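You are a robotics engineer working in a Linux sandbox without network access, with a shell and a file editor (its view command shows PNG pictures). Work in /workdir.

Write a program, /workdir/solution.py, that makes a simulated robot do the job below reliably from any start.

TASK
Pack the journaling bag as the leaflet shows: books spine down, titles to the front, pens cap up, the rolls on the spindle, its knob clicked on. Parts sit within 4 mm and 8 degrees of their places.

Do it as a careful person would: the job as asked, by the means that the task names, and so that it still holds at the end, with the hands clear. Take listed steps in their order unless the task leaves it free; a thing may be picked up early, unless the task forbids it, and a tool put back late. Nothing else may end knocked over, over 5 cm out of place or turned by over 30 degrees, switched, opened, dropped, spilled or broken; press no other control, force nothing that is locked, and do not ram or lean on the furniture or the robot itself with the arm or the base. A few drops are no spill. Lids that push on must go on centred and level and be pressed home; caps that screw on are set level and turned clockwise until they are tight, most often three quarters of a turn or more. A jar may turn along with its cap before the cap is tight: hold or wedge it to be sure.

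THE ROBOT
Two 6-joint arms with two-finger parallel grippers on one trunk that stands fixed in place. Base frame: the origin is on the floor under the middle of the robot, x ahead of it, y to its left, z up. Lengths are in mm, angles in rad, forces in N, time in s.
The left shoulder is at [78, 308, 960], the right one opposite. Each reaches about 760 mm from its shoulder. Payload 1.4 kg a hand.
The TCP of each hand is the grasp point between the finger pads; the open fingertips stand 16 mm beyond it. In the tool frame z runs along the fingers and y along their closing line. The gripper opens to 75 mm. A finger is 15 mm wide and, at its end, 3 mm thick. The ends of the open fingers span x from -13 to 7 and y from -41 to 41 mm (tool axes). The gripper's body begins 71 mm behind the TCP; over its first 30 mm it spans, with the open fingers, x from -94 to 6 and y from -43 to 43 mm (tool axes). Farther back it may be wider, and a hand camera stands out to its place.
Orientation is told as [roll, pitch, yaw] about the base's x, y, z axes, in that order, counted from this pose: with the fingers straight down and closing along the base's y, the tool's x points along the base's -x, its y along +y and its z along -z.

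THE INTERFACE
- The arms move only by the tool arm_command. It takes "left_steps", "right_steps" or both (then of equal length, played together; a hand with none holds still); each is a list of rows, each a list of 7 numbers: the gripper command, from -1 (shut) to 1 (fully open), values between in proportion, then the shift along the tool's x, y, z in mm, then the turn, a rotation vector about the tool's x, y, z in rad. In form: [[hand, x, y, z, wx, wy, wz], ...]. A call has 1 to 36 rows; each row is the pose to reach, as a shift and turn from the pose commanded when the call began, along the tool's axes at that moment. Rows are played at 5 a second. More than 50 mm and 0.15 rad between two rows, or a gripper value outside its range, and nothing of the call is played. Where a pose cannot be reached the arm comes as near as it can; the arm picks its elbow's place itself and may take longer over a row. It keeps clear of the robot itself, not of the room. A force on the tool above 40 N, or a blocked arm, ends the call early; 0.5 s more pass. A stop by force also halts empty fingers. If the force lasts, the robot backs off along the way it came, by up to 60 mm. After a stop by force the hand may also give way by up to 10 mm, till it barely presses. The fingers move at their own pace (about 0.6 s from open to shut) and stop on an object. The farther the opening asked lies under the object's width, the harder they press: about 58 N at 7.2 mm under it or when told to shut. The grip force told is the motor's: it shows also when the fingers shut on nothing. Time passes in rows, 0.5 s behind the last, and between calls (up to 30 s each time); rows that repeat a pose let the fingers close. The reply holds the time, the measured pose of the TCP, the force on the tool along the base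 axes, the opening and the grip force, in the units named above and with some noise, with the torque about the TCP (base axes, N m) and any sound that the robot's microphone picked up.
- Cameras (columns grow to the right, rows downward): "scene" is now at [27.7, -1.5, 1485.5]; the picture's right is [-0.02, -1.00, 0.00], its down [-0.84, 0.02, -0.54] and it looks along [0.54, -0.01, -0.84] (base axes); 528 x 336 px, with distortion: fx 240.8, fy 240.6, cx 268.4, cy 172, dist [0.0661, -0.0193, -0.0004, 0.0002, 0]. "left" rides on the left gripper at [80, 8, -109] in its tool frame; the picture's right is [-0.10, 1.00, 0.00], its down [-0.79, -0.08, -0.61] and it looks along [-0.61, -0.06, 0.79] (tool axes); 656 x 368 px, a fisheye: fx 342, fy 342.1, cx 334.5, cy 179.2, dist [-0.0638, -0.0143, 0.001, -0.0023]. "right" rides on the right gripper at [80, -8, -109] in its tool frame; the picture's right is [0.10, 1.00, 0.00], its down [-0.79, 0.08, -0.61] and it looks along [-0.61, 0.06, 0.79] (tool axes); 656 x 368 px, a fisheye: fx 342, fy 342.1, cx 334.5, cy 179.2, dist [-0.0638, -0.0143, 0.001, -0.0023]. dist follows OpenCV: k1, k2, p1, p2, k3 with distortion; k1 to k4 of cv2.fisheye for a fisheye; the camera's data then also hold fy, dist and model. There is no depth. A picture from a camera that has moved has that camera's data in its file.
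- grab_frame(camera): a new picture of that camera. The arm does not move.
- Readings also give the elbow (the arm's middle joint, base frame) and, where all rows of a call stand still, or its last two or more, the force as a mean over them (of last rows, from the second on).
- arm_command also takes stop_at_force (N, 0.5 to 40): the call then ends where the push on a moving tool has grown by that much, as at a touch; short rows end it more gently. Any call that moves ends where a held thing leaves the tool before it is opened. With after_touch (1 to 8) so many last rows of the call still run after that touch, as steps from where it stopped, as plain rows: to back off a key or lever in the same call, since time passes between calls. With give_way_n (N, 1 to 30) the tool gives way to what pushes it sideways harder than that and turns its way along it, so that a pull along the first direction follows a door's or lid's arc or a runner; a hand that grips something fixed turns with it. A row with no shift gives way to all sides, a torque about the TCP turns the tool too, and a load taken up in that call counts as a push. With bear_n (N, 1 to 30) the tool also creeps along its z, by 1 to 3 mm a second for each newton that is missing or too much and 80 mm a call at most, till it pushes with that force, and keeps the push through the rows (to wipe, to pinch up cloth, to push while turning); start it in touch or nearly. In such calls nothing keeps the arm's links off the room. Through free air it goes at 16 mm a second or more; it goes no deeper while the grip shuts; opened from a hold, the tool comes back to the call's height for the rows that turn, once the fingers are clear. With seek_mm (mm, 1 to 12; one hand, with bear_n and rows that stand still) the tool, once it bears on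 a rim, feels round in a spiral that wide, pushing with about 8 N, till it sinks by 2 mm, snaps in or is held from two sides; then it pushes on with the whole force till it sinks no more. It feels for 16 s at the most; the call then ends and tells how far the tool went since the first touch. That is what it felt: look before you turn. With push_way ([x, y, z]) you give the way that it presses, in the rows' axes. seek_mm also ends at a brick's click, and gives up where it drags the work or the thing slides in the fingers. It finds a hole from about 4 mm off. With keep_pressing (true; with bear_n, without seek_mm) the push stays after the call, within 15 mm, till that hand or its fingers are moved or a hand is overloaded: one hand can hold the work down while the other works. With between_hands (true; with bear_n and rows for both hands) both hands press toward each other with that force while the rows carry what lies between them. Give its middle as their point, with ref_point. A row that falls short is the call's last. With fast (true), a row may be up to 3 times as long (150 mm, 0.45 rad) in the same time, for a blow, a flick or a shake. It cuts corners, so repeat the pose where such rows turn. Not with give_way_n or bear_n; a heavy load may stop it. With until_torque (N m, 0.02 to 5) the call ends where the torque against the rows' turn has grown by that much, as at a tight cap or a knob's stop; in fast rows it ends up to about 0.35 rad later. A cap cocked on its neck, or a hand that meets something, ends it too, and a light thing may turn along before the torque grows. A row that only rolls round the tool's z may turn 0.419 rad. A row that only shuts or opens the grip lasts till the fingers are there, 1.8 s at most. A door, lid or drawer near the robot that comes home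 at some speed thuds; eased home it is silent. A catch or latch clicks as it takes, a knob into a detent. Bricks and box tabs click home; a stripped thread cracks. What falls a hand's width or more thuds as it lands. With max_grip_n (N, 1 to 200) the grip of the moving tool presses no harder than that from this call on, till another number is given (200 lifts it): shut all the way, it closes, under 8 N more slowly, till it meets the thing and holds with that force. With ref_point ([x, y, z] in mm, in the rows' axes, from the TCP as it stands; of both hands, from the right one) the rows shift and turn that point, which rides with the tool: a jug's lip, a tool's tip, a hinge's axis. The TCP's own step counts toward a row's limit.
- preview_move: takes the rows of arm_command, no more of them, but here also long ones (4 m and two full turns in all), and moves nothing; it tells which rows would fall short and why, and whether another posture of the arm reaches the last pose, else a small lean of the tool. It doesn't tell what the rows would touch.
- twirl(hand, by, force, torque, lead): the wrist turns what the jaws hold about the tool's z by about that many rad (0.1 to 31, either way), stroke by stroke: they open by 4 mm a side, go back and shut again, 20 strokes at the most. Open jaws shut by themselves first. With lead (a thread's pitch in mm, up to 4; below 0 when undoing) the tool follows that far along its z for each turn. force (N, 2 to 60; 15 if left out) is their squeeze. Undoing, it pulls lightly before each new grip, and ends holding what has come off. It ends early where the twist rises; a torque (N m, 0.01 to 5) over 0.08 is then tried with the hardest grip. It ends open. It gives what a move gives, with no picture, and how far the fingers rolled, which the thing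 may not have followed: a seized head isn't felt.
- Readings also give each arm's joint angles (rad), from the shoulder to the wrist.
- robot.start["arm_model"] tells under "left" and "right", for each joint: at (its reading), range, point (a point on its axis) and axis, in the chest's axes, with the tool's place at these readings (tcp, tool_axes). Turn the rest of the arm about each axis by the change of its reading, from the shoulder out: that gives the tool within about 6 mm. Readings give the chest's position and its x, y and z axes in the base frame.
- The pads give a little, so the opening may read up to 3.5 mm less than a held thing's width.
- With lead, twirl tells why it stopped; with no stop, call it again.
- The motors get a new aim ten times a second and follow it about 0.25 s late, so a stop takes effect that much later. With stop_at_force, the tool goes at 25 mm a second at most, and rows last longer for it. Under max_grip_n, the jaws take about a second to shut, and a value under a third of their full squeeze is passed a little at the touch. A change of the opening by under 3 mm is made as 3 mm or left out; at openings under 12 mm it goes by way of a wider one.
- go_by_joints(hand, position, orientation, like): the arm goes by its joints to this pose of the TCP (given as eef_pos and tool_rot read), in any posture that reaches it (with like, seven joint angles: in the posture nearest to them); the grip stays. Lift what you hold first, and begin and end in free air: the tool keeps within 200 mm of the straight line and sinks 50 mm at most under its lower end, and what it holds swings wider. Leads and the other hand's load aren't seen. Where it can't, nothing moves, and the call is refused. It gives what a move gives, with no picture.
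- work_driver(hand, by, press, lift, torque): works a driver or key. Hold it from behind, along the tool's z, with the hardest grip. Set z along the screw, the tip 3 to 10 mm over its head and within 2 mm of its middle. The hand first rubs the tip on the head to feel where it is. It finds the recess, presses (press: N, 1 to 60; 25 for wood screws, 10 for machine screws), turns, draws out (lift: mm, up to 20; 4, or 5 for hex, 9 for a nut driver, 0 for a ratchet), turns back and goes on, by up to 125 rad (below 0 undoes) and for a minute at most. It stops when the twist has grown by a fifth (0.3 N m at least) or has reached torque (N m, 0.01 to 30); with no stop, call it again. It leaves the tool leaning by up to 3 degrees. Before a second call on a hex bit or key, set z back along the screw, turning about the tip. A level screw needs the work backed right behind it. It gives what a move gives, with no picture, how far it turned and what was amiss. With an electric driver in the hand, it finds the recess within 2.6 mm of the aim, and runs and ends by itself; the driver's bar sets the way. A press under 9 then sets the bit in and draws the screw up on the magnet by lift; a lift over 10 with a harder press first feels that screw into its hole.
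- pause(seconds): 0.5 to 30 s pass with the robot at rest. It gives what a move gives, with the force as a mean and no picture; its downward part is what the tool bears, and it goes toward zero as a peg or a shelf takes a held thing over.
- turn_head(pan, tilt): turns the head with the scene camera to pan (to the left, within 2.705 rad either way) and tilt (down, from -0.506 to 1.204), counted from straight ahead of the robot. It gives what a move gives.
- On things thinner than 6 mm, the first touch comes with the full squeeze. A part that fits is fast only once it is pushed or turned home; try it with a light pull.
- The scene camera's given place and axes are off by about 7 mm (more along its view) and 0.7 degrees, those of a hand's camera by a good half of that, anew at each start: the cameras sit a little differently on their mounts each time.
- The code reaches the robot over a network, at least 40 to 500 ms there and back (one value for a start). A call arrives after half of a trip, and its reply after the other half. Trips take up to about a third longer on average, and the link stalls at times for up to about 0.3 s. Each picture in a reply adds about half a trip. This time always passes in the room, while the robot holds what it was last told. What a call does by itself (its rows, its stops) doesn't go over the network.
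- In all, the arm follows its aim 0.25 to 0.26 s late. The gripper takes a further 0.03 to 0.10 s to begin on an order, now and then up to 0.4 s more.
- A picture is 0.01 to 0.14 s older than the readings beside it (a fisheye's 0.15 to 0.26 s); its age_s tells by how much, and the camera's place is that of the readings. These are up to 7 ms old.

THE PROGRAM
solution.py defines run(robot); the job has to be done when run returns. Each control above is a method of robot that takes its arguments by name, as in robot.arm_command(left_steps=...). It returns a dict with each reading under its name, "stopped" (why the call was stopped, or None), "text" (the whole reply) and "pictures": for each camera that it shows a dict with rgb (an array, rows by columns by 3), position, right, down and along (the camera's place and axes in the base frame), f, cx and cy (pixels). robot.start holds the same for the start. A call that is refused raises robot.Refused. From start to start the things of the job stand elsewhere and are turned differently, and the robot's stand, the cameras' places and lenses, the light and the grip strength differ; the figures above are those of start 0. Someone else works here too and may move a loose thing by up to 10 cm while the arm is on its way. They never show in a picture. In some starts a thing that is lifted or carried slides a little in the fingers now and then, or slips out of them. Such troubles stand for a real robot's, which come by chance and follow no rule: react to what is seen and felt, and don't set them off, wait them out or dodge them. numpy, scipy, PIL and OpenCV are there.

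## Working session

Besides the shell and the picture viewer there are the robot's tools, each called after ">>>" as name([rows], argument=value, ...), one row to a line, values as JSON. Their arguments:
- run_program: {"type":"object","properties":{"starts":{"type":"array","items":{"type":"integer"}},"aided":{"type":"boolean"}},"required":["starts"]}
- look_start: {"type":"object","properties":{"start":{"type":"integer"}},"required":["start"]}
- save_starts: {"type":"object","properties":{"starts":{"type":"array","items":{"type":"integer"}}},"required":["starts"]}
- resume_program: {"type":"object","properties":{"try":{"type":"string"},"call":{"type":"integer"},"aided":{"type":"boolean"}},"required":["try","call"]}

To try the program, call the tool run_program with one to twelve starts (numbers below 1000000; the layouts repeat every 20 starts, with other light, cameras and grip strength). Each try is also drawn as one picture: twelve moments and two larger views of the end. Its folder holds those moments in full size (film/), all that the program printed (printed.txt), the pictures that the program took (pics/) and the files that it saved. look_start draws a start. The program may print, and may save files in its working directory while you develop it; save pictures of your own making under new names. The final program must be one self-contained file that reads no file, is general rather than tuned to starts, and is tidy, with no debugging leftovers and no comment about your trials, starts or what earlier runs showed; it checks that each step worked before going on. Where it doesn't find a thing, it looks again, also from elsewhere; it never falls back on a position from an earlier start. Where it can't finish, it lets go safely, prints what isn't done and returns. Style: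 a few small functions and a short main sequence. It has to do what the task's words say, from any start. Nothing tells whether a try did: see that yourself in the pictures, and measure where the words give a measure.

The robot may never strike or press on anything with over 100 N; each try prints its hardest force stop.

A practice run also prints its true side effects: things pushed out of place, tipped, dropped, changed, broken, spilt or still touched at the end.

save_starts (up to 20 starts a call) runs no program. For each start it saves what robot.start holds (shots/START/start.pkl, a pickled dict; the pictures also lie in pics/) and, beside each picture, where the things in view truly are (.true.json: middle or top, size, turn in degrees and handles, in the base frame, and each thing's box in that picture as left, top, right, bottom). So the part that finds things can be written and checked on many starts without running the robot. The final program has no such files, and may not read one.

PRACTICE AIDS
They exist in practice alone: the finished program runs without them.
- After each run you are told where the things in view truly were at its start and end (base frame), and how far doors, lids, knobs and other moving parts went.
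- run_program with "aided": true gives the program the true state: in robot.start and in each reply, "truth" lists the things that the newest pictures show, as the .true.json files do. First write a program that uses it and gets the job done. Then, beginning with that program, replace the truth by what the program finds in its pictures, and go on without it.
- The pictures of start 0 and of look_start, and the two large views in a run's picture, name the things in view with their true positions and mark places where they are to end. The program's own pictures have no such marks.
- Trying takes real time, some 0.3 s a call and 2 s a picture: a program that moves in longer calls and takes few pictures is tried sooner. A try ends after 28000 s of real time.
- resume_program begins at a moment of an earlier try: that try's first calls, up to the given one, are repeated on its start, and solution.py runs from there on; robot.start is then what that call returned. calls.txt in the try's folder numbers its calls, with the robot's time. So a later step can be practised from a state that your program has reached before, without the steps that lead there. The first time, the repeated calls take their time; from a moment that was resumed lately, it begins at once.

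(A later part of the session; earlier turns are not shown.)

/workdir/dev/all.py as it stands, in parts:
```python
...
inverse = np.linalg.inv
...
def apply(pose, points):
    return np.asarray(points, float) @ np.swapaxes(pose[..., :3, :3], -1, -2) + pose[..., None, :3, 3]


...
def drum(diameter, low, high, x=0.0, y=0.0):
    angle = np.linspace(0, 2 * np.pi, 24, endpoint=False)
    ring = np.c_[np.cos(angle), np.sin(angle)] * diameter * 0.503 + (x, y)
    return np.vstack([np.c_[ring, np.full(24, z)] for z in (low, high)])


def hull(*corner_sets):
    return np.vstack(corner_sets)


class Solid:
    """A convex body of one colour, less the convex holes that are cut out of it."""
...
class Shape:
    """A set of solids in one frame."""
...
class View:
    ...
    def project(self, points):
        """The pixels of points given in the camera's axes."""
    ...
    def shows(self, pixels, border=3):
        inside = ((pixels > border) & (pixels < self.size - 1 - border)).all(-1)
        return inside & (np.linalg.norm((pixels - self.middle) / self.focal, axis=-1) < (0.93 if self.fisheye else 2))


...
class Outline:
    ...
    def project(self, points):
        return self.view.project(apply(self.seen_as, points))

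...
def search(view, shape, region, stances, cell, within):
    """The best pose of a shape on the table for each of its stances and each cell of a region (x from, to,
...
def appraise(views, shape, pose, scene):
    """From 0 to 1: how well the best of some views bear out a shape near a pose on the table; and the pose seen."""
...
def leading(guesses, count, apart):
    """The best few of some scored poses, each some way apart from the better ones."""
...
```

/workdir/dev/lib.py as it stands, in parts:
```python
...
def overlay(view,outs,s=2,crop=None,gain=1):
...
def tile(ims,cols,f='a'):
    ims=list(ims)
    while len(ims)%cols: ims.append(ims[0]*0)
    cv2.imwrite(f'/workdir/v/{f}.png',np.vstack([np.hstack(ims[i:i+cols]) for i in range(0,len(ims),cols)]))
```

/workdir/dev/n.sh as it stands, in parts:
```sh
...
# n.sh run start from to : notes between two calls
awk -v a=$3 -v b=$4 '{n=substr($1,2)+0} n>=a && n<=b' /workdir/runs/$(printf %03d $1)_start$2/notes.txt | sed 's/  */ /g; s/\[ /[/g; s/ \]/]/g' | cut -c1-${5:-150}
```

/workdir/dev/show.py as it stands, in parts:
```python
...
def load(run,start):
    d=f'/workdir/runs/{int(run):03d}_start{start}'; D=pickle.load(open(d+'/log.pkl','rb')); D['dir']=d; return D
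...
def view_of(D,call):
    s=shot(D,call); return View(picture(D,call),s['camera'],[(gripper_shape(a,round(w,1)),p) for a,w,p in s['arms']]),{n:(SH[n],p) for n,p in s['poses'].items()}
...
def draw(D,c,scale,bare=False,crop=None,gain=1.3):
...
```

```bash
cd /workdir; for s in 42 45; do echo "== $s"; awk '/===== knob/{f=1} f' runs/017_start$s/notes.txt | sed 's/  */ /g; s/\[ /[/g; s/ \]/]/g' | cut -c1-170 | head -42; done; ls runs/017_start42 | head -30
```

```text
== 42
[179] ===== knob
[179] PLAN knob left 1.4 w16 [1. -3.9 24.9] [-0.1 0.5 -0.9] bag [85. 32.]
[181] look l knob:0.45/249/1.0
[183] look l knob:0.37/271/1.1
[186] look l knob:0.33>0.36/268/4.1
[186] taken 16.6 [-0.1 -0.1 1.6 -0.1 0. -0.1]
[186] insertion cost 0.3 gap 0
[188] look l bag:0.55/1083/1.5 block:0.53/512/0.2 knob:0.34/290/7.9 correc:0.39/123/0.4 ink pa:0.44/153/1.6
[189] move [-0. 0. 9. 1.] [1. 1.] [0. 0.] xyz [0.5 0.5 15.5] deg [0. 0.2 -0.] F [-0.3 0.1 -0.3]
[190] look l bag:0.54/1077/1.4 block:0.52/470/1.0 knob:0.32>0.37/341/5.3 correc:0.33>0.41/128/1.6 ink pa:0.42/157/2.5
[191] move [-0. 0. -7. 1.] [1. 1.] [0. 0.] xyz [1.3 -6.1 -5.5] deg [-1.2 -0.1 -0.] F [-2.8 1.7 6.5]
[192] look l bag:0.60/1006/0.8 block:0.53/387/0.5 knob:0.33/360/6.7 correc:0.39>0.44/118/8.6 ink pa:0.47/155/0.3
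[193] move [0. 0. -14. 0.] [-1.5 6.7] [0. 0.] xyz [1.2 -6.1 -5.5] deg [-1.1 -0.1 -0.1] F [-1.4 1.7 9.2]
[193] ENTER knob True
[194] slide -20 [-3.3 4.8 -5.8] [-1.5 2.8 10.4]
[195] slide -30 [-3.5 4.9 -6.4] [-4.2 4. 13.3]
[196] TEXT heard: snap
[196] slide -40 [-3.9 5.4 -7.6] [-3.9 3.7 15.2]
[197] slide -50 [-3.8 5. -8.2] [-5.1 5.4 17.8]
[198] slide -60 [-3.9 4.8 -8.5] [-5.1 6.4 20.1]
[199] slide -70 [-4. 4.4 -9.2] [-6.9 9.2 21.9]
[200] slide -80 [-3.9 4. -9.6] [-9. 11.6 24.3]
[201] slide -90 [-3.9 4.2 -12.2] [-10.6 12.6 27.6]
[202] slide -14 [-3.1 3.1 -6.1] [-3.4 4.9 -0.6]
[202] CLICK False xyz [1.6 -4.2 -6.1] deg [-0.2 -0.1 0.2] F [-3.4 4.9 -0.6]
[203] slide 12 [-4.1 4.7 -4.4] [-3. 1.2 -5.9]
[204] move [-0. 0. 9. 1.] [0. 1.4] [0. 0.] xyz [2.1 -6.4 -5.] deg [-1.8 -0.8 0.1] F [-0.4 0.1 -3.8]
[205] look l bag:0.60/1021/0.7 block:0.51/392/1.3 knob:0.35/362/3.3 correc:0.38>0.43/120/7.9 ink pa:0.50/153/0.3
[206] move [-0. 0. -7. 1.] [0. 1.4] [0. 0.] xyz [1.9 -6.3 -6.2] deg [-1.5 -0.6 -0.] F [-0.5 -0.4 4.6]
[207] look l bag:0.61/1045/0.3 block:0.48/394/0.7 knob:0.35/357/0.5 correc:0.34>0.41/118/9.3 ink pa:0.47/150/0.3
[208] move [0. 0. -14. 0.] [-2. 6.6] [0. 0.] xyz [1.9 -6.4 -6.4] deg [-1.2 -0.4 -0.1] F [-1.9 3. 5.8]
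[208] ENTER knob True
[209] slide -20 [-5. 4. -6.5] [-0.9 1. 9.5]
[210] slide -30 [-5. 4.1 -6.9] [-1.6 2.5 10.1]
[211] slide -40 [-5.1 3.6 -7.6] [-3. 4.4 13.4]
[212] slide -50 [-5.2 3.6 -8.] [-3.9 6.2 14.7]
[213] slide -60 [-5.2 3.7 -8.4] [-4.4 5.4 18.]
[214] slide -70 [-5.1 3.4 -9.1] [-6.2 8.6 19.9]
[215] slide -80 [-5. 3.1 -9.5] [-6.8 9. 23.5]
[216] slide -90 [-4.9 2.8 -10.] [-7.7 10.7 25.2]
[217] slide -14 [-3.8 2.8 -5.8] [-3.7 3.6 -3.2]
[217] CLICK False xyz [2.4 -4.1 -5.8] deg [-0.1 -0.2 0.1] F [-3.7 3.6 -3.2]
== 45
[209] ===== knob
[209] PLAN knob left 1.4 w16 [1. -3.9 24.9] [-0.1 0.5 -0.9] bag [85. 32.]
[211] look l knob:0.47/254/1.7
[213] look l knob:0.42/277/0.5
[216] look l knob:0.39/277/9.2
[216] taken 16.9 [2.9 -0.2 2.5 0.1 0.9 0.1]
[216] insertion cost 0.7 gap 5
[218] look l bag:0.49/1132/0.6 block:0.50/465/0.2 knob:0.34/293/4.3 correc:0.58/74/0.3 peg st:0.54/109/0.6
[219] move [-0. 0. 9. 1.] [-1. 1.] [0. 0.] xyz [-1.3 -0.4 10.3] deg [0.3 -0. 0.1] F [1.8 -2.4 0.1]
[220] look l bag:0.53/1087/0.7 block:0.53/417/0.1 knob:0.33/309/8.2 correc:0.51/156/0.2 peg st:0.51/108/0.3
[221] move [-0. 0. -7. 1.] [-1. 1.] [0. 0.] xyz [0.2 -0. -7.7] deg [-0.1 0. -0.2] F [0.2 0. 0.9]
[222] look l bag:0.57/1054/0.7 block:0.51/367/0.6 knob:0.27>0.31/318/2.7 correc:0.46/223/0.2 peg st:0.54/104/0.1
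[223] move [0. 0. -14. 0.] [-0.3 0.6] [0. 0.] xyz [0.3 0.5 -9.2] deg [0.1 0. -0.3] F [0.5 -0.3 4.7]
[223] ENTER knob True
[224] slide -20 [0.2 -0.5 -9.5] [1.8 -1.4 8.2]
[225] slide -30 [0.1 -0.7 -10.4] [-0.7 1. 11.]
[226] slide -40 [-0. -0.9 -10.8] [-2.8 3.6 11.8]
[227] TEXT heard: snap
[227] slide -50 [-0.5 -0.5 -12.1] [-3.3 3.7 14.5]
[228] slide -60 [-0.5 -0.9 -12.8] [-4.1 4.7 16.2]
[229] slide -70 [-0.5 -1.1 -13.2] [-5.6 6.4 19.9]
[230] slide -80 [-0.8 -1.4 -13.7] [-6.7 7. 22.]
[231] slide -90 [-0.6 -1.6 -14.2] [-7.2 9.5 25.2]
[232] slide -14 [-0.4 -1.5 -10.] [-2.2 3.5 -3.9]
[232] CLICK False xyz [1. 1.4 -9.9] deg [0.6 0.3 -0.3] F [-2.2 3.5 -3.9]
[233] slide 12 [-5.5 2.9 -1.3] [-2.7 1.6 -6.3]
[234] move [-0. 0. 9. 1.] [0. 1.4] [0. 0.] xyz [3.8 -5.7 -2.3] deg [-1.5 -1. -0.6] F [0.8 -2.6 -3.9]
[235] look l bag:0.16>0.30/1256/11.5 block:0.46/415/1.7 knob:0.33/337/0.8 correc:0.45>0.48/217/0.5 peg st:0.51/109/0.2
[235] MISHAP the bag is not where it was
[236] slide 80 [-11.6 10.3 41.2] [3.2 -4.7 -5.5]
[245] MISHAP the bag is not to be seen
[253] MISHAP the bag is not to be seen
[261] MISHAP the bag is not to be seen
[269] MISHAP the bag is not to be seen
[277] MISHAP the bag is not to be seen
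[277] FAILED knob [-79. -31.6 -80.9] [127.6 -98.1]
calls.txt
ck_103.pkl
ck_122.pkl
ck_141.pkl
ck_161.pkl
ck_179.pkl
ck_49.pkl
ck_67.pkl
ck_85.pkl
film
film.png
log.pkl
notes.txt
pics
printed.txt
solution.py
```

```bash
cd /workdir; for s in 41 47; do echo "== $s"; awk '/===== knob/{f=1} f' runs/017_start$s/notes.txt | sed 's/  */ /g; s/\[ /[/g; s/ \]/]/g' | cut -c1-170 | head -40; done; cat dev/s23.py; cat dev/s19.py; cat dev/lib.py
```

```text
== 41
[203] ===== knob
[203] PLAN knob left 1.9 w16 [-5.5 1.5 23.7] [0.7 -0.2 -0.7] bag [85. 32.]
[205] look l bag:0.58/182/1.2 rack:0.51/1056/0.4 knob:0.42/270/2.1
[207] look l bag:0.57/166/1.9 rack:0.31/791/1.9 knob:0.34/266/1.4
[210] look l bag:0.56/174/1.3 rack:0.43/999/1.5 knob:0.35>0.43/296/10.3
[210] taken 16.3 [-2.5 -0.1 8.7 -0.3 -0.1 -0.2]
[210] insertion cost 0.7 gap 5
[212] look l bag:0.57/798/1.4 block:0.56/341/0.5 knob:0.38>0.41/249/0.8 correc:0.53/67/0.4 ink pa:0.69/65/0.3
[213] move [-0. 0. 9. 1.] [1. 1.] [0. 0.] xyz [-0.1 0.6 15.6] deg [0. -0.3 -0.1] F [1.6 -1.7 -0.3]
[214] look l bag:0.57/847/0.7 block:0.57/297/0.5 knob:0.41/287/0.4 correc:0.53/67/0.3 ink pa:0.71/65/0.1
[215] move [-0. 0. -7. 1.] [1. 1.] [0. 0.] xyz [3.4 -0.2 1.9] deg [-0.3 -1.3 0.1] F [2.1 -0.7 3.1]
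[216] look l bag:0.55/922/1.4 block:0.55/258/0.5 knob:0.41/296/0.4 correc:0.57/64/0.1 ink pa:0.68/62/0.2
[217] move [3.8 0. -11. 0.] [-2.9 0.4] [0. 0.] xyz [0.6 0.1 2.1] deg [-0.5 -1.8 0.1] F [-3.8 2.5 1.9]
[218] move [0. 0. -14. 0.] [-2.9 0.4] [0. 0.] xyz [4.9 -0.4 1.9] deg [-0.5 -2. 0.2] F [-3.9 3.4 2.6]
[218] ENTER knob False
[219] slide 12 [0.2 -0.4 8.7] [-2. 2.9 -0.5]
[220] move [-0. 0. 9. 1.] [-1. 1.] [0. 0.] xyz [-0.4 0.6 3.1] deg [-0. 0.3 0.2] F [0.3 -0.3 0.]
[221] look l bag:0.55/929/0.5 block:0.55/283/0.3 knob:0.41/292/0.3 correc:0.58/62/0.1 ink pa:0.70/62/0.1
[222] move [-0. 0. -7. 1.] [-1. 1.] [0. 0.] xyz [2.1 0. 2.8] deg [-0.1 -0.7 0.1] F [1.4 -1.8 2.]
[223] look l bag:0.55/932/0.4 block:0.53/243/0.2 knob:0.41/301/0.5 correc:0.58/67/0.2 ink pa:0.71/65/0.1
[224] move [3.8 0. -11. 0.] [-1.6 -0.6] [0. 0.] xyz [0.5 0.8 1.8] deg [-0.2 -1.5 0.2] F [-3.3 2. 1.5]
[225] move [0. 0. -14. 0.] [-1.6 -0.6] [0. 0.] xyz [2.9 0.5 1.9] deg [-0.2 -1.6 0.3] F [-4.5 3. 2.1]
[225] ENTER knob False
[226] slide 12 [0. 1.8 8.2] [-2.4 1.8 -0.7]
[227] move [-0. 0. 9. 1.] [-1. 1.] [0. 0.] xyz [-0.8 2.1 7.9] deg [-0.1 0.3 0.3] F [-0.1 0.6 0.3]
[228] look l bag:0.55/924/0.5 block:0.54/295/0.4 knob:0.41/299/0.7 correc:0.56/67/0.2 ink pa:0.70/70/0.1
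[229] move [-0. 0. -7. 1.] [-1. 1.] [0. 0.] xyz [3.2 2.3 2.5] deg [-0.2 -0.8 0.2] F [2.4 -1.3 2.6]
[230] look l bag:0.55/915/0.8 block:0.56/265/0.3 knob:0.40/292/0.4 correc:0.56/67/0.2 ink pa:0.68/62/0.1
[231] move [2.8 0. -11. 0.] [-2.7 -2.1] [0. 0.] xyz [2.9 2.4 2.1] deg [0. -1.6 0.5] F [-5.4 5. 1.6]
[232] move [0. 0. -14. 0.] [-2.7 -2.1] [0. 0.] xyz [4.2 2.1 2.2] deg [-0. -1.7 0.4] F [-4. 2.7 3.4]
[232] ENTER knob False
[233] slide 12 [1.3 1.4 9.] [-2.7 1.2 0.4]
[234] move [-0. 0. 9. 1.] [0. 1.4] [0. 0.] xyz [1. 1.9 3.4] deg [0.1 0.1 0.2] F [-2.4 0.4 0.]
[235] look l bag:0.55/937/0.8 block:0.54/300/0.7 knob:0.41/297/0.2 correc:0.51/69/0.3 ink pa:0.72/62/0.1
[236] move [-0. 0. -7. 1.] [0. 1.4] [0. 0.] xyz [1.3 0. 3.] deg [-0.3 -0.7 -0.1] F [4. -2.4 2.7]
[237] look l bag:0.55/944/1.1 block:0.54/276/0.3 knob:0.42/291/0.3 correc:0.53/64/0.2 ink pa:0.70/65/0.2
[238] move [2. 0. -11. 0.] [-0.7 -0.5] [0. 0.] xyz [1.5 0.8 1.9] deg [-0.3 -1.5 0.1] F [-3. 3.1 1.6]
[239] move [0. 0. -14. 0.] [-0.7 -0.5] [0. 0.] xyz [2.8 0.6 1.5] deg [-0.3 -1.4 0.1] F [-2.9 1.7 2.7]
[239] ENTER knob False
[240] slide 12 [-1.4 2.4 8.3] [-4.1 2.4 -0.1]
== 47
[256] ===== knob
[256] PLAN knob right 2.6 w16 [-4.5 -4.5 22.9] [0.6 0.6 -0.6] bag [85. 32.]
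[258] look r rack:0.64/1113/1.5 knob:0.35>0.40/133/2.1
[260] look r rack:0.45/261/3.9 knob:0.35/42/0.3
[263] look r rack:0.30/1054/1.4 knob:0.41/44/0.1
[266] look r rack:0.33/1035/0.6 knob:0.46/46/0.3
[267] MISHAP the grip on the knob has failed
[269] slide 80 [-0.3 0. 75.] [-0.3 -0.8 -0.7]
[273] look l rack:0.44/162/0.8
[276] look l bag:0.45/747/1.4 rack:0.52/1659/1.9
[278] look l rack:0.55/987/1.6
[278] appraise 3 21 0.34 [497.9 242.2]
[280] look l bag:0.35/373/2.8 rack:0.49/1666/1.1 correc:0.37>0.41/89/1.3
[280] appraise 1 21 0.30 [497.5 241.1]
[282] look l bag:0.38/279/4.3 rack:0.48/1099/2.2
[282] appraise 1 21 0.39 [499. 241.9]
[282] found knob [499. 241.9] 3.0
[282] PLAN knob right 2.6 w16 [-4.5 -4.5 22.9] [0.6 0.6 -0.6] bag [85. 32.]
[286] look r rack:0.62/1187/0.4 knob:0.48/157/1.8
[288] look r rack:0.44>0.48/273/5.6 knob:0.39/103/2.0
[291] look r rack:0.30>0.48/409/0.7 knob:0.32/107/1.7
[291] taken 16.5 [-2. -0.2 -1.9 -0.2 0.4 -0.2]
[291] insertion cost 0.3 gap 0
[293] look r bag:0.56/377/2.6 block:0.53/135/0.3 knob:0.22>0.41/268/0.6 correc:0.47/131/0.5 peg st:0.61/105/0.3
[294] move [-0. 0. 9. 1.] [1.4 -0.] [0. 0.] xyz [1.6 0.3 11.1] deg [0.2 -0.2 -0.] F [-0.3 0.6 0.]
[295] look r bag:0.50/529/1.2 block:0.52/190/0.4 knob:0.43/269/0.5 correc:0.42>0.48/106/1.0
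[296] move [-0. 0. -7. 1.] [1.4 -0.] [0. 0.] xyz [1.6 3.3 0.6] deg [1. -0.2 -0.2] F [-1.3 -0.7 4.1]
[297] look r bag:0.54/731/1.1 block:0.52/135/0.4 knob:0.45/271/0.1 correc:0.49/64/0.2
[298] move [1.9 0. -11. 0.] [-1.3 -4.] [0. 0.] xyz [3.4 3.6 1.2] deg [1.5 -0.9 -0.4] F [-5. -1.2 5.4]
[299] move [0. 0. -14. 0.] [-1.3 -4.] [0. 0.] xyz [3.5 6.7 1.1] deg [1.6 -1.1 -0.3] F [-5. -0.3 6.]
[299] ENTER knob False
[300] slide 12 [2.3 -0.6 13.6] [0.5 0.3 -0.5]
[301] move [-0. 0. 9. 1.] [1.4 -0.] [0. 0.] xyz [2. 2.8 13.5] deg [0.7 -0.3 0.3] F [-0.8 0.1 0.9]
[302] look r bag:0.47>0.53/560/0.4 block:0.54/173/0.1 knob:0.44/269/0.3 correc:0.47/109/0.1
[303] move [-0. 0. -7. 1.] [1.4 -0.] [0. 0.] xyz [3.2 1.6 0.9] deg [0.7 -0.5 -0.3] F [-1.4 0.8 3.9]
[304] look r bag:0.53/723/0.6 block:0.52/142/0.3 knob:0.41/270/0.1 correc:0.40>0.52/66/0.3
[305] move [4. 0. -11. 0.] [-3. -2.7] [0. 0.] xyz [0.5 1.4 0.9] deg [1.4 -1.1 -0.3] F [-3.3 -0.4 3.9]
[306] move [0. 0. -14. 0.] [-3. -2.7] [0. 0.] xyz [0.6 4.5 0.8] deg [1.4 -1.2 -0.1] F [-4.5 -0.5 4.8]
[306] ENTER knob False
[307] slide 12 [-0. -0.3 12.6] [0.2 0.1 -2.1]
from pf import *
R=pickle.load(open('/tmp/knobposes.pkl','rb')); V=[]
for st,cs in ((42,(181,183,186,188,190)),(46,(208,210,213,215,217)),(41,(205,212,214)),(47,(286,293,295)),(49,(220,222,227,229)),(45,(211,213,218,220))):
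    D=load(17,st)
    for c in cs:
        v,sc=view_of(D,c); V.append((v,R[len(V)],[x for k,x in sc.items() if k!='knob'],st,c))
V=[e for e in V if e[3]!=41]
def make(side,top,stem,cap):
    stemh=hull(drum(16.7,3.5,10),drum(16.2,19.5,19.6))
    rest=[Solid(hull(stemh,drum(13.8,20.7,20.8)),stem)] if cap is None else [Solid(stemh,stem),Solid(hull(drum(16.2,19.6,19.7),drum(13.8,20.7,20.8)),cap)]
    return Shape(Solid(drum(36.2,0,3.2),side),Solid(drum(36.2,3.2,3.5),top),*rest)
for name,a in dict(old=((110,87,75),(98,80,69),(115,89,72),(142,113,97)),nocap=((110,87,75),(98,80,69),(115,89,72),None),
      dark=((100,80,68),(84,70,62),(92,74,64),None),darker=((90,72,62),(78,66,60),(76,64,58),None),mid=((110,87,75),(88,73,65),(100,80,68),None)).items():
    sh=make(*a); rng=np.random.default_rng(0); out={0:[],1:[]}
    for v,p,oth,st,c in V:
        held=p[2,3]>760; p0=p@pose_of(rng.normal(size=6)*sigmas(.7,.5,.005,0))
        f=fit_outline(v,sh,p0,covariance(sigmas(1,.8,.01,0)),oth); g=fit_outline(v,sh,p0,covariance(sigmas(4,4 if held else .3,.05 if held else .002,0)),oth)
        err=lambda f:np.linalg.norm((p0@pose_of(f.step)-p)[:3,3])
        out[int(held)].append((f.quality,err(f),g.quality,err(g),g.quality/f.quality))
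    for k in out: o=np.array(out[k]); print(f'{name:7}',k,'mean',o.mean(0),'max',o.max(0),'minq',o[:,0].min().round(2))
from pf import *
S=pickle.load(open('/tmp/knob.pkl','rb'))
def make(p):
    T=TABLE_COLOUR; g=np.array([1,1.02,1.03])
    ring=[Solid(drum(p['R'],-.5,0),T*p['sh'])] if p.get('R') else []
    return Shape(*ring,Solid(drum(p['D'], 0, p['h']-.3), T*p['ds']/.58),Solid(drum(p['D'], p['h']-.3, p['h']), T*p['dt']*g), Solid(drum(p['d'], p['h'], p['H']-1.5), T*p['bs']/.58*(1,.97,.92)),
        Solid(hull(drum(p['d'], p['H']-1.5, p['H']-1.4), drum(p['d']-2, p['H']-.1, p['H'])), T*p['bt']))
p=dict(D=36,h=3.5,ds=.65,dt=1.0,d=15.6,H=22,bs=.68,bt=1.45)
shape={'old':SH['knob'],'a':make(p),'b':make({**p,'dt':1.13}),'c':make({**p,'R':44,'sh':.86})}[sys.argv[1]]
out=[]
for st,at,views,poses,w in S:
    if w.max()<.1: continue
    g=sum((search(v,shape,(180,780,100,650),np.eye(4)[None],100,520) for v in views),[])
    L=leading(g,14,20); A=[appraise(views,shape,q,[]) for q in L]
    tr=[i for i,(s,q) in enumerate(A) if np.linalg.norm(q[:2,3]-at)<16]
    fs=max(s for i,(s,q) in enumerate(A) if i not in tr)
    out.append(f"{st}:{tr[0]}/{A[tr[0]][0]:.2f}/{fs:.2f}" if tr else f'{st}:--/{fs:.2f}')
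print(sys.argv[1],' '.join(out))
import glob,pickle,json,time,sys
exec(compile(''.join(open(f).read() for f in sorted(glob.glob('/workdir/src/p[0-9]*.py'))),'/workdir/dev/all.py','exec'))
open('/workdir/dev/all.py','w').write(''.join(open(f).read() for f in sorted(glob.glob('/workdir/src/p[0-9]*.py'))))
np.set_printoptions(suppress=True,linewidth=170,precision=2)
def truth(s):
    T=[]
    for f in glob.glob(f'/workdir/shots/{s}/pics/*.true.json'):
        L=json.load(open(f))['things']
        if len(L)>len(T): T=L
    return T
def overlay(view,outs,s=2,crop=None,gain=1):
    im=cv2.resize(np.clip(view.picture['rgb'][...,::-1]*float(gain),0,255).astype(np.uint8),None,fx=s,fy=s,interpolation=cv2.INTER_CUBIC)
    k=im.shape[1]/view.size[0]
    for o in outs:
        if len(o.pixels)==0: continue
        d,l=o.match(np.zeros(6),2.)
        for p,a,b in zip(o.pixels,d,l):
            c=(0,255,0) if b>.3 and abs(a)<.7 else (0,255,255) if b>.3 else (0,0,255)
            cv2.circle(im,tuple(((p+.5)*k-.5).round().astype(int)),0 if s<2 else 1,c,-1)
    if crop is not None:
        (x,y),w=crop; im=cv2.getRectSubPix(im,(int(w*s),int(w*s)),(float(x*s),float(y*s)))
    return im[::-1,::-1] if view.fisheye else im
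def tile(ims,cols,f='a'):
    ims=list(ims)
    while len(ims)%cols: ims.append(ims[0]*0)
    cv2.imwrite(f'/workdir/v/{f}.png',np.vstack([np.hstack(ims[i:i+cols]) for i in range(0,len(ims),cols)]))
```

```bash
cd /workdir; grep -l "seek_mm" runs/*/solution.py | head; cat dev/pf.py; cat dev/e4.py; cat dev/t15.py; cat dev/fake.py | head -80
```

```text
runs/014_start20/solution.py
runs/014_start21/solution.py
runs/014_start22/solution.py
runs/014_start23/solution.py
runs/014_start24/solution.py
runs/014_start25/solution.py
runs/014_start26/solution.py
runs/014_start27/solution.py
# parametric shape fits on logged views
from show import *
import lib, functools
lib.layers_of=functools.lru_cache(maxsize=80)(lib.layers_of.__wrapped__)
def cases(runs,names,minlen=300,most=30,minq=0.25,seed=0):
    C=[]
    for r in runs:
        for d in sorted(glob.glob(f'/workdir/runs/{r:03d}_*')):
            D=load(r,d.split('start')[-1])
            C+=[(D,s['call'],n) for s in D['shots'] for n in names if n in s['fits'] and s['fits'][n][1]>minlen and s['fits'][n][0]>minq]
    out=[]
    for i in np.random.default_rng(seed).permutation(len(C))[:most]:
        D,c,n=C[i]; v,sc=view_of(D,c); out.append([v,n,sc[n][1],[x for k,x in sc.items() if k!=n]])
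    return out
def score(C,make,p,update=False,spread=sigmas(.5,.5,.004,.004)):
    shapes={n:make(n,p) for n in {c[1] for c in C}}; Q=[]
    for c in C:
        lib.RANDOM=np.random.default_rng(1); f=fit_outline(c[0],shapes[c[1]],c[2],covariance(spread),c[3]); Q.append(f.quality)
        if update: c[2]=c[2]@pose_of(f.step)
    return np.mean(Q)
def tune(C,make,p,steps,rounds=2):
    for r in range(rounds):
        score(C,make,p,True,sigmas(1.5,1.5,.01,.01)); best=score(C,make,p); print('start',f'{best:.3f}',flush=True)
        for k,st in steps.items():
            for sg in (1,-1):
                moved=False
                while True:
                    q={**p,k:round(p[k]+sg*st/(r+1),3)}
                    try: s=score(C,make,q)
                    except Exception: s=0
                    if s>best+0.001: best,p,moved=s,q,True
                    else: break
                if moved: break
        print(f'{best:.3f}',p,flush=True)
    return p

def experiment(robot):
    room = Room(robot); t0 = time.process_time()
    room.survey(); checkpoint(room, 'survey')
    for t in room.things.values():
        if t.carrier is None: say(t.name, t.found, t.pose[:2, 3], np.degrees(heading(t.pose)).round())
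    print('missing', [t.name for t in room.things.values() if not t.found])
    for arm in room.arms: room.park(arm)
# offline: the whole job on a kinematic robot with perfect sight
from t14 import *
import types
room,f=setup(DIRS[int(sys.argv[1])]); t0=time.time()
def look(arm,*parts): return types.SimpleNamespace(shown=list(room.things.values()),missed=[])
room.look=look
_take=lib.take
def take(room,part,plan,*a): f.width=plan.width-2; _take(room,part,plan,*a)
lib.take=take
for name in leaflet():
    print(name,pack(room,room.things[name]),f.calls,f.rows,f'{time.time()-t0:.0f}',flush=True)
# a purely kinematic robot with perfect sight, for checking the logic
from lib import *
NAMES={'journaling bag':'bag','book rack':'rack','pen block':'block'}
class Fake:
    Refused=Exception
    def __init__(s,n):
        s.start=pickle.load(open(f'/workdir/shots/{n}/start.pkl','rb')); s.state=dict(s.start); s.cmd={}; s.calls=0; s.rows=0
        for a in ('left','right'):
            p=shift(*s.start[a+'_eef_pos']); p[:3,:3]=Rotation.from_euler('xyz',s.start[a+'_tool_rot']).as_matrix(); s.cmd[a]=p@DOWN
        s.state.update(stopped=None,text='heard: click'); s.width=0
    def arm_command(s,left_steps=None,right_steps=None,**k):
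        a,rows=('left',left_steps) if left_steps else ('right',right_steps); rows=np.array(rows); s.calls+=1; s.rows+=len(rows)
        P=s.cmd[a]@pose_of(rows[:,1:]); Q=np.concatenate([s.cmd[a][None],P]); d=step_of(inverse(Q[:-1])@Q[1:])
        assert len(rows)<=36 and np.linalg.norm(d[:,:3],axis=1).max()<50 and np.linalg.norm(d[:,3:],axis=1).max()<.15, d
        side=1 if a=='right' else -1; q=s.__dict__.setdefault('q',{}).get(a,backward(side,s.cmd[a]))
        for c in backward(side,P): q=np.clip(q,c-FRICTION,c+FRICTION)
        s.q[a]=q; M=forward(side,q)
        s.cmd[a]=P[-1]; s.state[a+'_eef_pos']=M[:3,3]; s.state[a+'_tool_rot']=Rotation.from_matrix((M@DOWN)[:3,:3]).as_euler('xyz')
        s.state[a+'_gripper_width']=max((rows[-1,0]+1)*37.5,s.width if rows[-1,0]==-1 else 0)
        return dict(s.state)
    def turn_head(s,**k): pass
    def go_by_joints(s,**k): pass
```

```bash
cd /workdir; grep -h "ENTER\|SINK" runs/017_*/notes.txt | awk '{k=$2" "$3" "($3=="knob"?$4:$5); c[k]++} END{for(k in c) print k,c[k]}' | sort; for s in 41 45 46; do echo == $s; awk '/===== black/{f=1} /===== knob/{f=0} f' runs/017_start$s/notes.txt | sed 's/  */ /g; s/\[ /[/g; s/ \]/]/g' | cut -c1-150 | head -16; done
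```

```text
ENTER black True 7
ENTER cream False 1
ENTER cream True 7
ENTER knob False 47
ENTER knob True 12
ENTER pocket False 5
ENTER pocket True 10
ENTER sketchbook  9
ENTER teal True 7
ENTER ticket True 7
ENTER travel True 7
SINK black True 8
SINK cream True 7
SINK knob True 3
SINK pocket False 3
SINK pocket True 7
SINK sketchbook xyz 7
SINK teal True 8
SINK ticket True 7
SINK travel True 7
== 41
[168] ===== black roll
[168] PLAN black roll left 2.2 w41 [-5.5 -1.5 16.4] [0.7 0.2 -0.7] bag [85. 32.]
[170] look l rack:0.50/271/0.7 black :0.05>0.06/562/10.6
[170] MISHAP the black roll is not where it was
[171] slide 80 [0.6 1.2 78.9] [-0.3 0.9 -0.8]
[173] look l rack:0.49/821/0.3 knob:0.48/78/1.4
[176] look l rack:0.51/725/1.3 knob:0.24>0.35/104/3.0
[179] look l rack:0.55/1279/0.4 knob:0.58/88/0.5
[179] appraise 3 22 0.64 [683.8 333.8]
[179] found black roll [683.8 333.8] -5.0
[179] PLAN black roll left 2.2 w41 [-5.5 1.5 16.4] [0.7 -0.2 -0.7] bag [85. 32.]
[181] look l bag:0.36/74/1.7 rack:0.55/337/1.5 black :0.64/585/1.6
[183] look l rack:0.52/259/0.5 black :0.46/518/0.8
[186] look l rack:0.52/257/0.1 black :0.48/514/0.3
[189] look l rack:0.48/273/0.3 black :0.46/521/0.4
[192] look l rack:0.50/319/1.0 black :0.45/469/1.5
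== 45
[183] ===== black roll
[183] PLAN black roll left 2.6 w41 [-5.5 1.5 16.4] [0.7 -0.2 -0.7] bag [85. 32.]
[185] look l black :0.00/0/0.0
[185] MISHAP the black roll is not where it was
[186] slide 80 [0.2 -0.3 77.1] [-1.6 -1.6 -1.4]
[188] look l bag:0.56/258/1.3 rack:0.59/1156/0.7 knob:0.47/80/1.7
[190] look l bag:0.43>0.48/386/1.6 rack:0.56/829/0.6 knob:0.47/101/1.3 correc:0.45/76/1.0
[190] appraise 2 22 0.52 [423.7 478.7]
[190] found black roll [423.7 478.7] -8.0
[190] PLAN black roll left 2.2 w41 [-3.4 -3.4 17.] [0.4 0.4 -0.8] bag [85. 32.]
[192] look l black :0.00/0/0.0
[194] look l black :0.56/533/1.4
[197] look l black :0.55/512/1.5
[197] taken 40.8 [0.2 -0.1 -0.5 0.1 -0.4 0.2]
[197] insertion cost 0.8 gap 5
[199] look l bag:0.54/809/1.7 block:0.45/170/0.4 black :0.55/498/0.3 ink pa:0.50/210/0.4
== 46
[178] ===== black roll
[178] PLAN black roll left 1.9 w41 [-0. -4. 17.6] [0. 0.5 -0.9] bag [85. 32.]
[180] look l black :0.00/0/0.0
[180] MISHAP the black roll is not where it was
[181] slide 80 [-1.9 0.6 79.4] [0.2 0.6 -0.6]
[183] look l bag:0.49/448/3.2 rack:0.57/1256/0.9 knob:0.54/76/0.2
[185] look l 
[187] look l bag:0.22>0.31/122/2.3 rack:0.57/1640/1.2 knob:0.44/92/0.7
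[187] appraise 3 22 0.54 [484.3 431.9]
[187] found black roll [484.3 431.9] -15.0
[187] PLAN black roll left 1.8 w41 [1. -3.9 17.6] [-0.1 0.5 -0.9] bag [85. 32.]
[189] look l black :0.69/642/0.4
[191] look l black :0.56/609/0.8
[194] look l black :0.55/562/0.8
[194] taken 40.1 [0.1 -0. 0.3 0. 0.6 0.]
[194] insertion cost 0.9 gap 5
```

```bash
cd /workdir; for s in 41 45 46; do grep -h "found black\|found teal\|found cream" runs/017_start$s/notes.txt; done; cd dev; export OMP_NUM_THREADS=1 OPENBLAS_NUM_THREADS=1; cat > /tmp/x.py <<'E'
from show import *
ims=[]
for st,cs in ((41,(170,181)),(45,(185,192)),(46,(180,189))):
    D=load(17,st); ims+=[draw(D,c,1) for c in cs]
tile(ims,2)
E
rm -f ../v/a.png; cp /tmp/x.py x.py; python x.py; grep -h "pocket" ../runs/017_*/notes.txt | grep -c . ; grep -l "ENTER pocket diary False" ../runs/017_*/notes.txt
```

```text
[48] found teal roll [545.2 374.5] 11.0
[48] found cream roll [454.9 387.4] -2.0
[48] found black roll [631.6 409. ] -4.0
[179] found black roll [683.8 333.8] -5.0
[48] found teal roll [469.6 367.6] -2.0
[48] found cream roll [297.  368.6] 6.0
[48] found black roll [424.2 475.2] 7.0
[190] found black roll [423.7 478.7] -8.0
[51] found teal roll [501.7 353.7] 5.0
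[51] found cream roll [369.4 377.7] 4.0
[51] found black roll [483.7 432.1] 4.0
[187] found black roll [484.3 431.9] -15.0
99
../runs/017_start44/notes.txt
../runs/017_start45/notes.txt
../runs/017_start49/notes.txt
```

View /workdir/v/a.png

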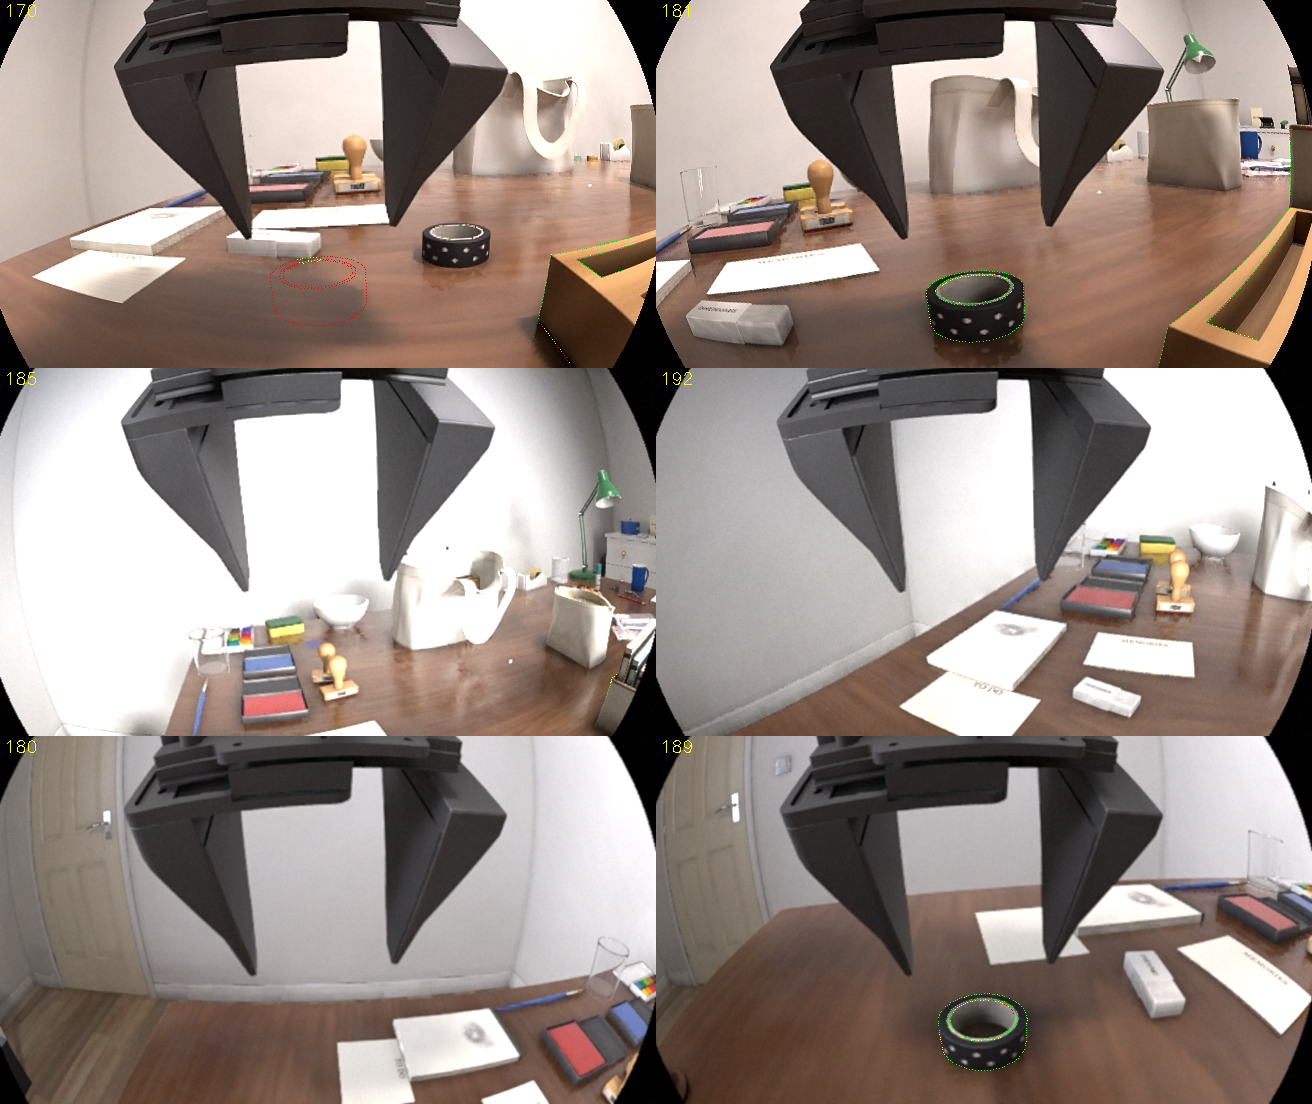

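```bash
cd /workdir/dev; export OMP_NUM_THREADS=1 OPENBLAS_NUM_THREADS=1; ls -la /tmp/knob.pkl /tmp/knobposes.pkl; cat > s24.py <<'E'
from pf import *
S=pickle.load(open('/tmp/knob.pkl','rb'))
def make(side,top,stem,cap):
    stemh=hull(drum(16.7,3.5,10),drum(16.2,19.5,19.6))
    rest=[Solid(hull(stemh,drum(13.8,20.7,20.8)),stem)] if cap is None else [Solid(stemh,stem),Solid(hull(drum(16.2,19.6,19.7),drum(13.8,20.7,20.8)),cap)]
    return Shape(Solid(drum(36.2,0,3.2),side),Solid(drum(36.2,3.2,3.5),top),*rest)
M=dict(old=((110,87,75),(98,80,69),(115,89,72),(142,113,97)),dark=((100,80,68),(84,70,62),(92,74,64),None),mid=((110,87,75),(88,73,65),(100,80,68),None),
  darkcap=((100,80,68),(90,74,65),(92,74,64),(125,100,87)),midcap=((105,84,72),(98,80,69),(100,80,68),(135,108,93)))
for name in sys.argv[1:]:
  shape=make(*M[name]); out=[]
  for st,at,views,poses,w in S:
    if w.max()<.1: continue
    g=sum((search(v,shape,(180,780,100,650),np.eye(4)[None],100,520) for v in views),[])
    L=leading(g,14,20); A=[appraise(views,shape,q,[]) for q in L]
    tr=[i for i,(s,q) in enumerate(A) if np.linalg.norm(q[:2,3]-at)<16]
    fs=max(s for i,(s,q) in enumerate(A) if i not in tr)
    out.append(f"{st}:{tr[0]}/{A[tr[0]][0]:.2f}/{fs:.2f}" if tr else f'{st}:--/{fs:.2f}')
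  print(name,' '.join(out),flush=True)
E
(python s24.py old dark mid > /tmp/o1 2>&1 &  python s24.py darkcap midcap > /tmp/o2 2>&1; wait); cat /tmp/o1 /tmp/o2;  grep -h "appraise.* 21 \|knob" ../runs/017_start44/notes.txt | head -30 | cut -c1-120
```

```text
-rw-r--r-- 1 agent agent 128877919 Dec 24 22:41 /tmp/knob.pkl
-rw-r--r-- 1 agent agent      4132 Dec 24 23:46 /tmp/knobposes.pkl
old 33:0/0.42/0.26 36:0/0.50/0.26 37:0/0.46/0.32 38:0/0.43/0.24 40:0/0.36/0.19 43:0/0.46/0.31 20:0/0.50/0.25 21:0/0.43/0.27 22:0/0.57/0.23 23:0/0.49/0.26 24:2/0.33/0.25 25:0/0.49/0.26 27:0/0.52/0.24 28:0/0.56/0.26 29:0/0.44/0.25 30:0/0.55/0.23 31:0/0.53/0.26 32:0/0.49/0.26 34:1/0.42/0.29 35:0/0.43/0.28
dark 33:1/0.26/0.30 36:5/0.33/0.30 37:2/0.24/0.30 38:1/0.30/0.26 40:8/0.30/0.25 43:0/0.26/0.30 20:--/0.27 21:0/0.31/0.29 22:0/0.36/0.27 23:1/0.29/0.34 24:0/0.26/0.26 25:0/0.38/0.28 27:1/0.31/0.26 28:2/0.39/0.32 29:0/0.26/0.29 30:2/0.22/0.28 31:0/0.33/0.30 32:0/0.39/0.28 34:1/0.28/0.26 35:0/0.30/0.28
mid 33:1/0.34/0.30 36:3/0.36/0.29 37:1/0.34/0.28 38:1/0.37/0.23 40:12/0.32/0.22 43:0/0.34/0.26 20:--/0.25 21:0/0.30/0.28 22:0/0.37/0.29 23:0/0.26/0.32 24:0/0.27/0.26 25:0/0.43/0.29 27:0/0.37/0.28 28:1/0.40/0.32 29:1/0.27/0.27 30:7/0.40/0.28 31:0/0.37/0.28 32:0/0.45/0.25 34:1/0.28/0.24 35:0/0.29/0.27
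darkcap 33:0/0.35/0.26 36:0/0.45/0.24 37:0/0.40/0.29 38:0/0.42/0.23 40:1/0.36/0.21 43:0/0.42/0.27 20:0/0.40/0.22 21:0/0.28/0.25 22:0/0.45/0.21 23:0/0.40/0.27 24:0/0.24/0.23 25:0/0.47/0.22 27:0/0.44/0.24 28:0/0.49/0.26 29:1/0.21/0.22 30:1/0.45/0.23 31:0/0.44/0.24 32:0/0.47/0.25 34:1/0.36/0.24 35:0/0.36/0.23
midcap 33:0/0.42/0.29 36:0/0.48/0.24 37:0/0.43/0.29 38:0/0.44/0.28 40:1/0.34/0.24 43:0/0.45/0.28 20:0/0.46/0.22 21:0/0.39/0.25 22:0/0.51/0.22 23:0/0.48/0.27 24:1/0.26/0.27 25:0/0.47/0.25 27:0/0.48/0.24 28:0/0.56/0.24 29:1/0.41/0.25 30:1/0.51/0.24 31:0/0.49/0.23 32:0/0.51/0.23 34:1/0.39/0.25 35:0/0.38/0.24
[53]   appraise 17 21 0.36 [482.8 534.1]
[53]   appraise 17 21 0.32 [388.3 171.6]
[56]   appraise 1 21 0.28 [484.1 533. ]
[58]   appraise 1 21 0.27 [489.  532.9]
[62]   appraise 1 21 0.28 [405.1 173.4]
[62] MISSING knob [0. 0.] 0.0
[195] ===== knob
[195] MISSING knob [0. 0.] 0.0
[206] MISSING knob [0. 0.] 0.0
[216] MISSING knob [0. 0.] 0.0
[226] MISSING knob [0. 0.] 0.0
[236] MISSING knob [0. 0.] 0.0
[263] MISSING knob [0. 0.] 0.0
[289] MISSING knob [0. 0.] 0.0
[289] MISHAP the knob is not to be seen
[290] FAILED knob [ -85.  -32. -101.] [0. 0.]
```

```bash
cd /workdir/dev; export OMP_NUM_THREADS=1 OPENBLAS_NUM_THREADS=1; python s23.py; cat > x.py <<'E'
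from show import *
ims=[]; D=load(17,44)
for s in D['shots']:
    c=s['call']
    v,sc=view_of(D,c); P=apply(inverse(v.pose),[(485,542,760)]); at=v.project(P)[0]
    if v.shows(at[None],10)[0] and np.linalg.norm(P)<480 and v.fisheye:
        im=np.ascontiguousarray(overlay(v,[],3,(at,70),1.3)); cv2.putText(im,f'{c} {np.linalg.norm(P):.0f}',(4,16),0,.55,(0,255,255),1); ims.append(im)
print(len(ims)); tile(ims[:24],6)
E
rm -f ../v/a.png; python x.py
```

```text
old     0 mean [0.46 0.93 0.44 0.81 0.96] max [0.5  2.94 0.49 2.29 1.  ] minq 0.36
old     1 mean [0.36 0.4  0.37 1.8  1.04] max [0.44 0.78 0.44 6.67 1.21] minq 0.3
nocap   0 mean [0.51 1.   0.5  0.83 0.98] max [0.57 3.93 0.56 2.22 1.01] minq 0.41
nocap   1 mean [0.39 0.41 0.4  1.41 1.02] max [0.47 0.77 0.48 7.41 1.09] minq 0.32
dark    0 mean [0.5  1.16 0.49 0.9  0.98] max [0.58 3.46 0.59 2.54 1.02] minq 0.39
dark    1 mean [0.41 0.39 0.42 0.75 1.01] max [0.52 1.05 0.5  2.15 1.13] minq 0.33
darker  0 mean [0.48 1.31 0.46 0.83 0.96] max [0.57 4.45 0.56 2.63 1.01] minq 0.37
darker  1 mean [0.42 0.44 0.42 0.8  1.01] max [0.52 0.74 0.52 5.26 1.07] minq 0.33
mid     0 mean [0.5  1.15 0.49 0.88 0.97] max [0.58 3.48 0.6  2.51 1.04] minq 0.39
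mid     1 mean [0.41 0.42 0.41 1.23 1.01] max [0.48 1.01 0.48 5.66 1.13] minq 0.33
16
```

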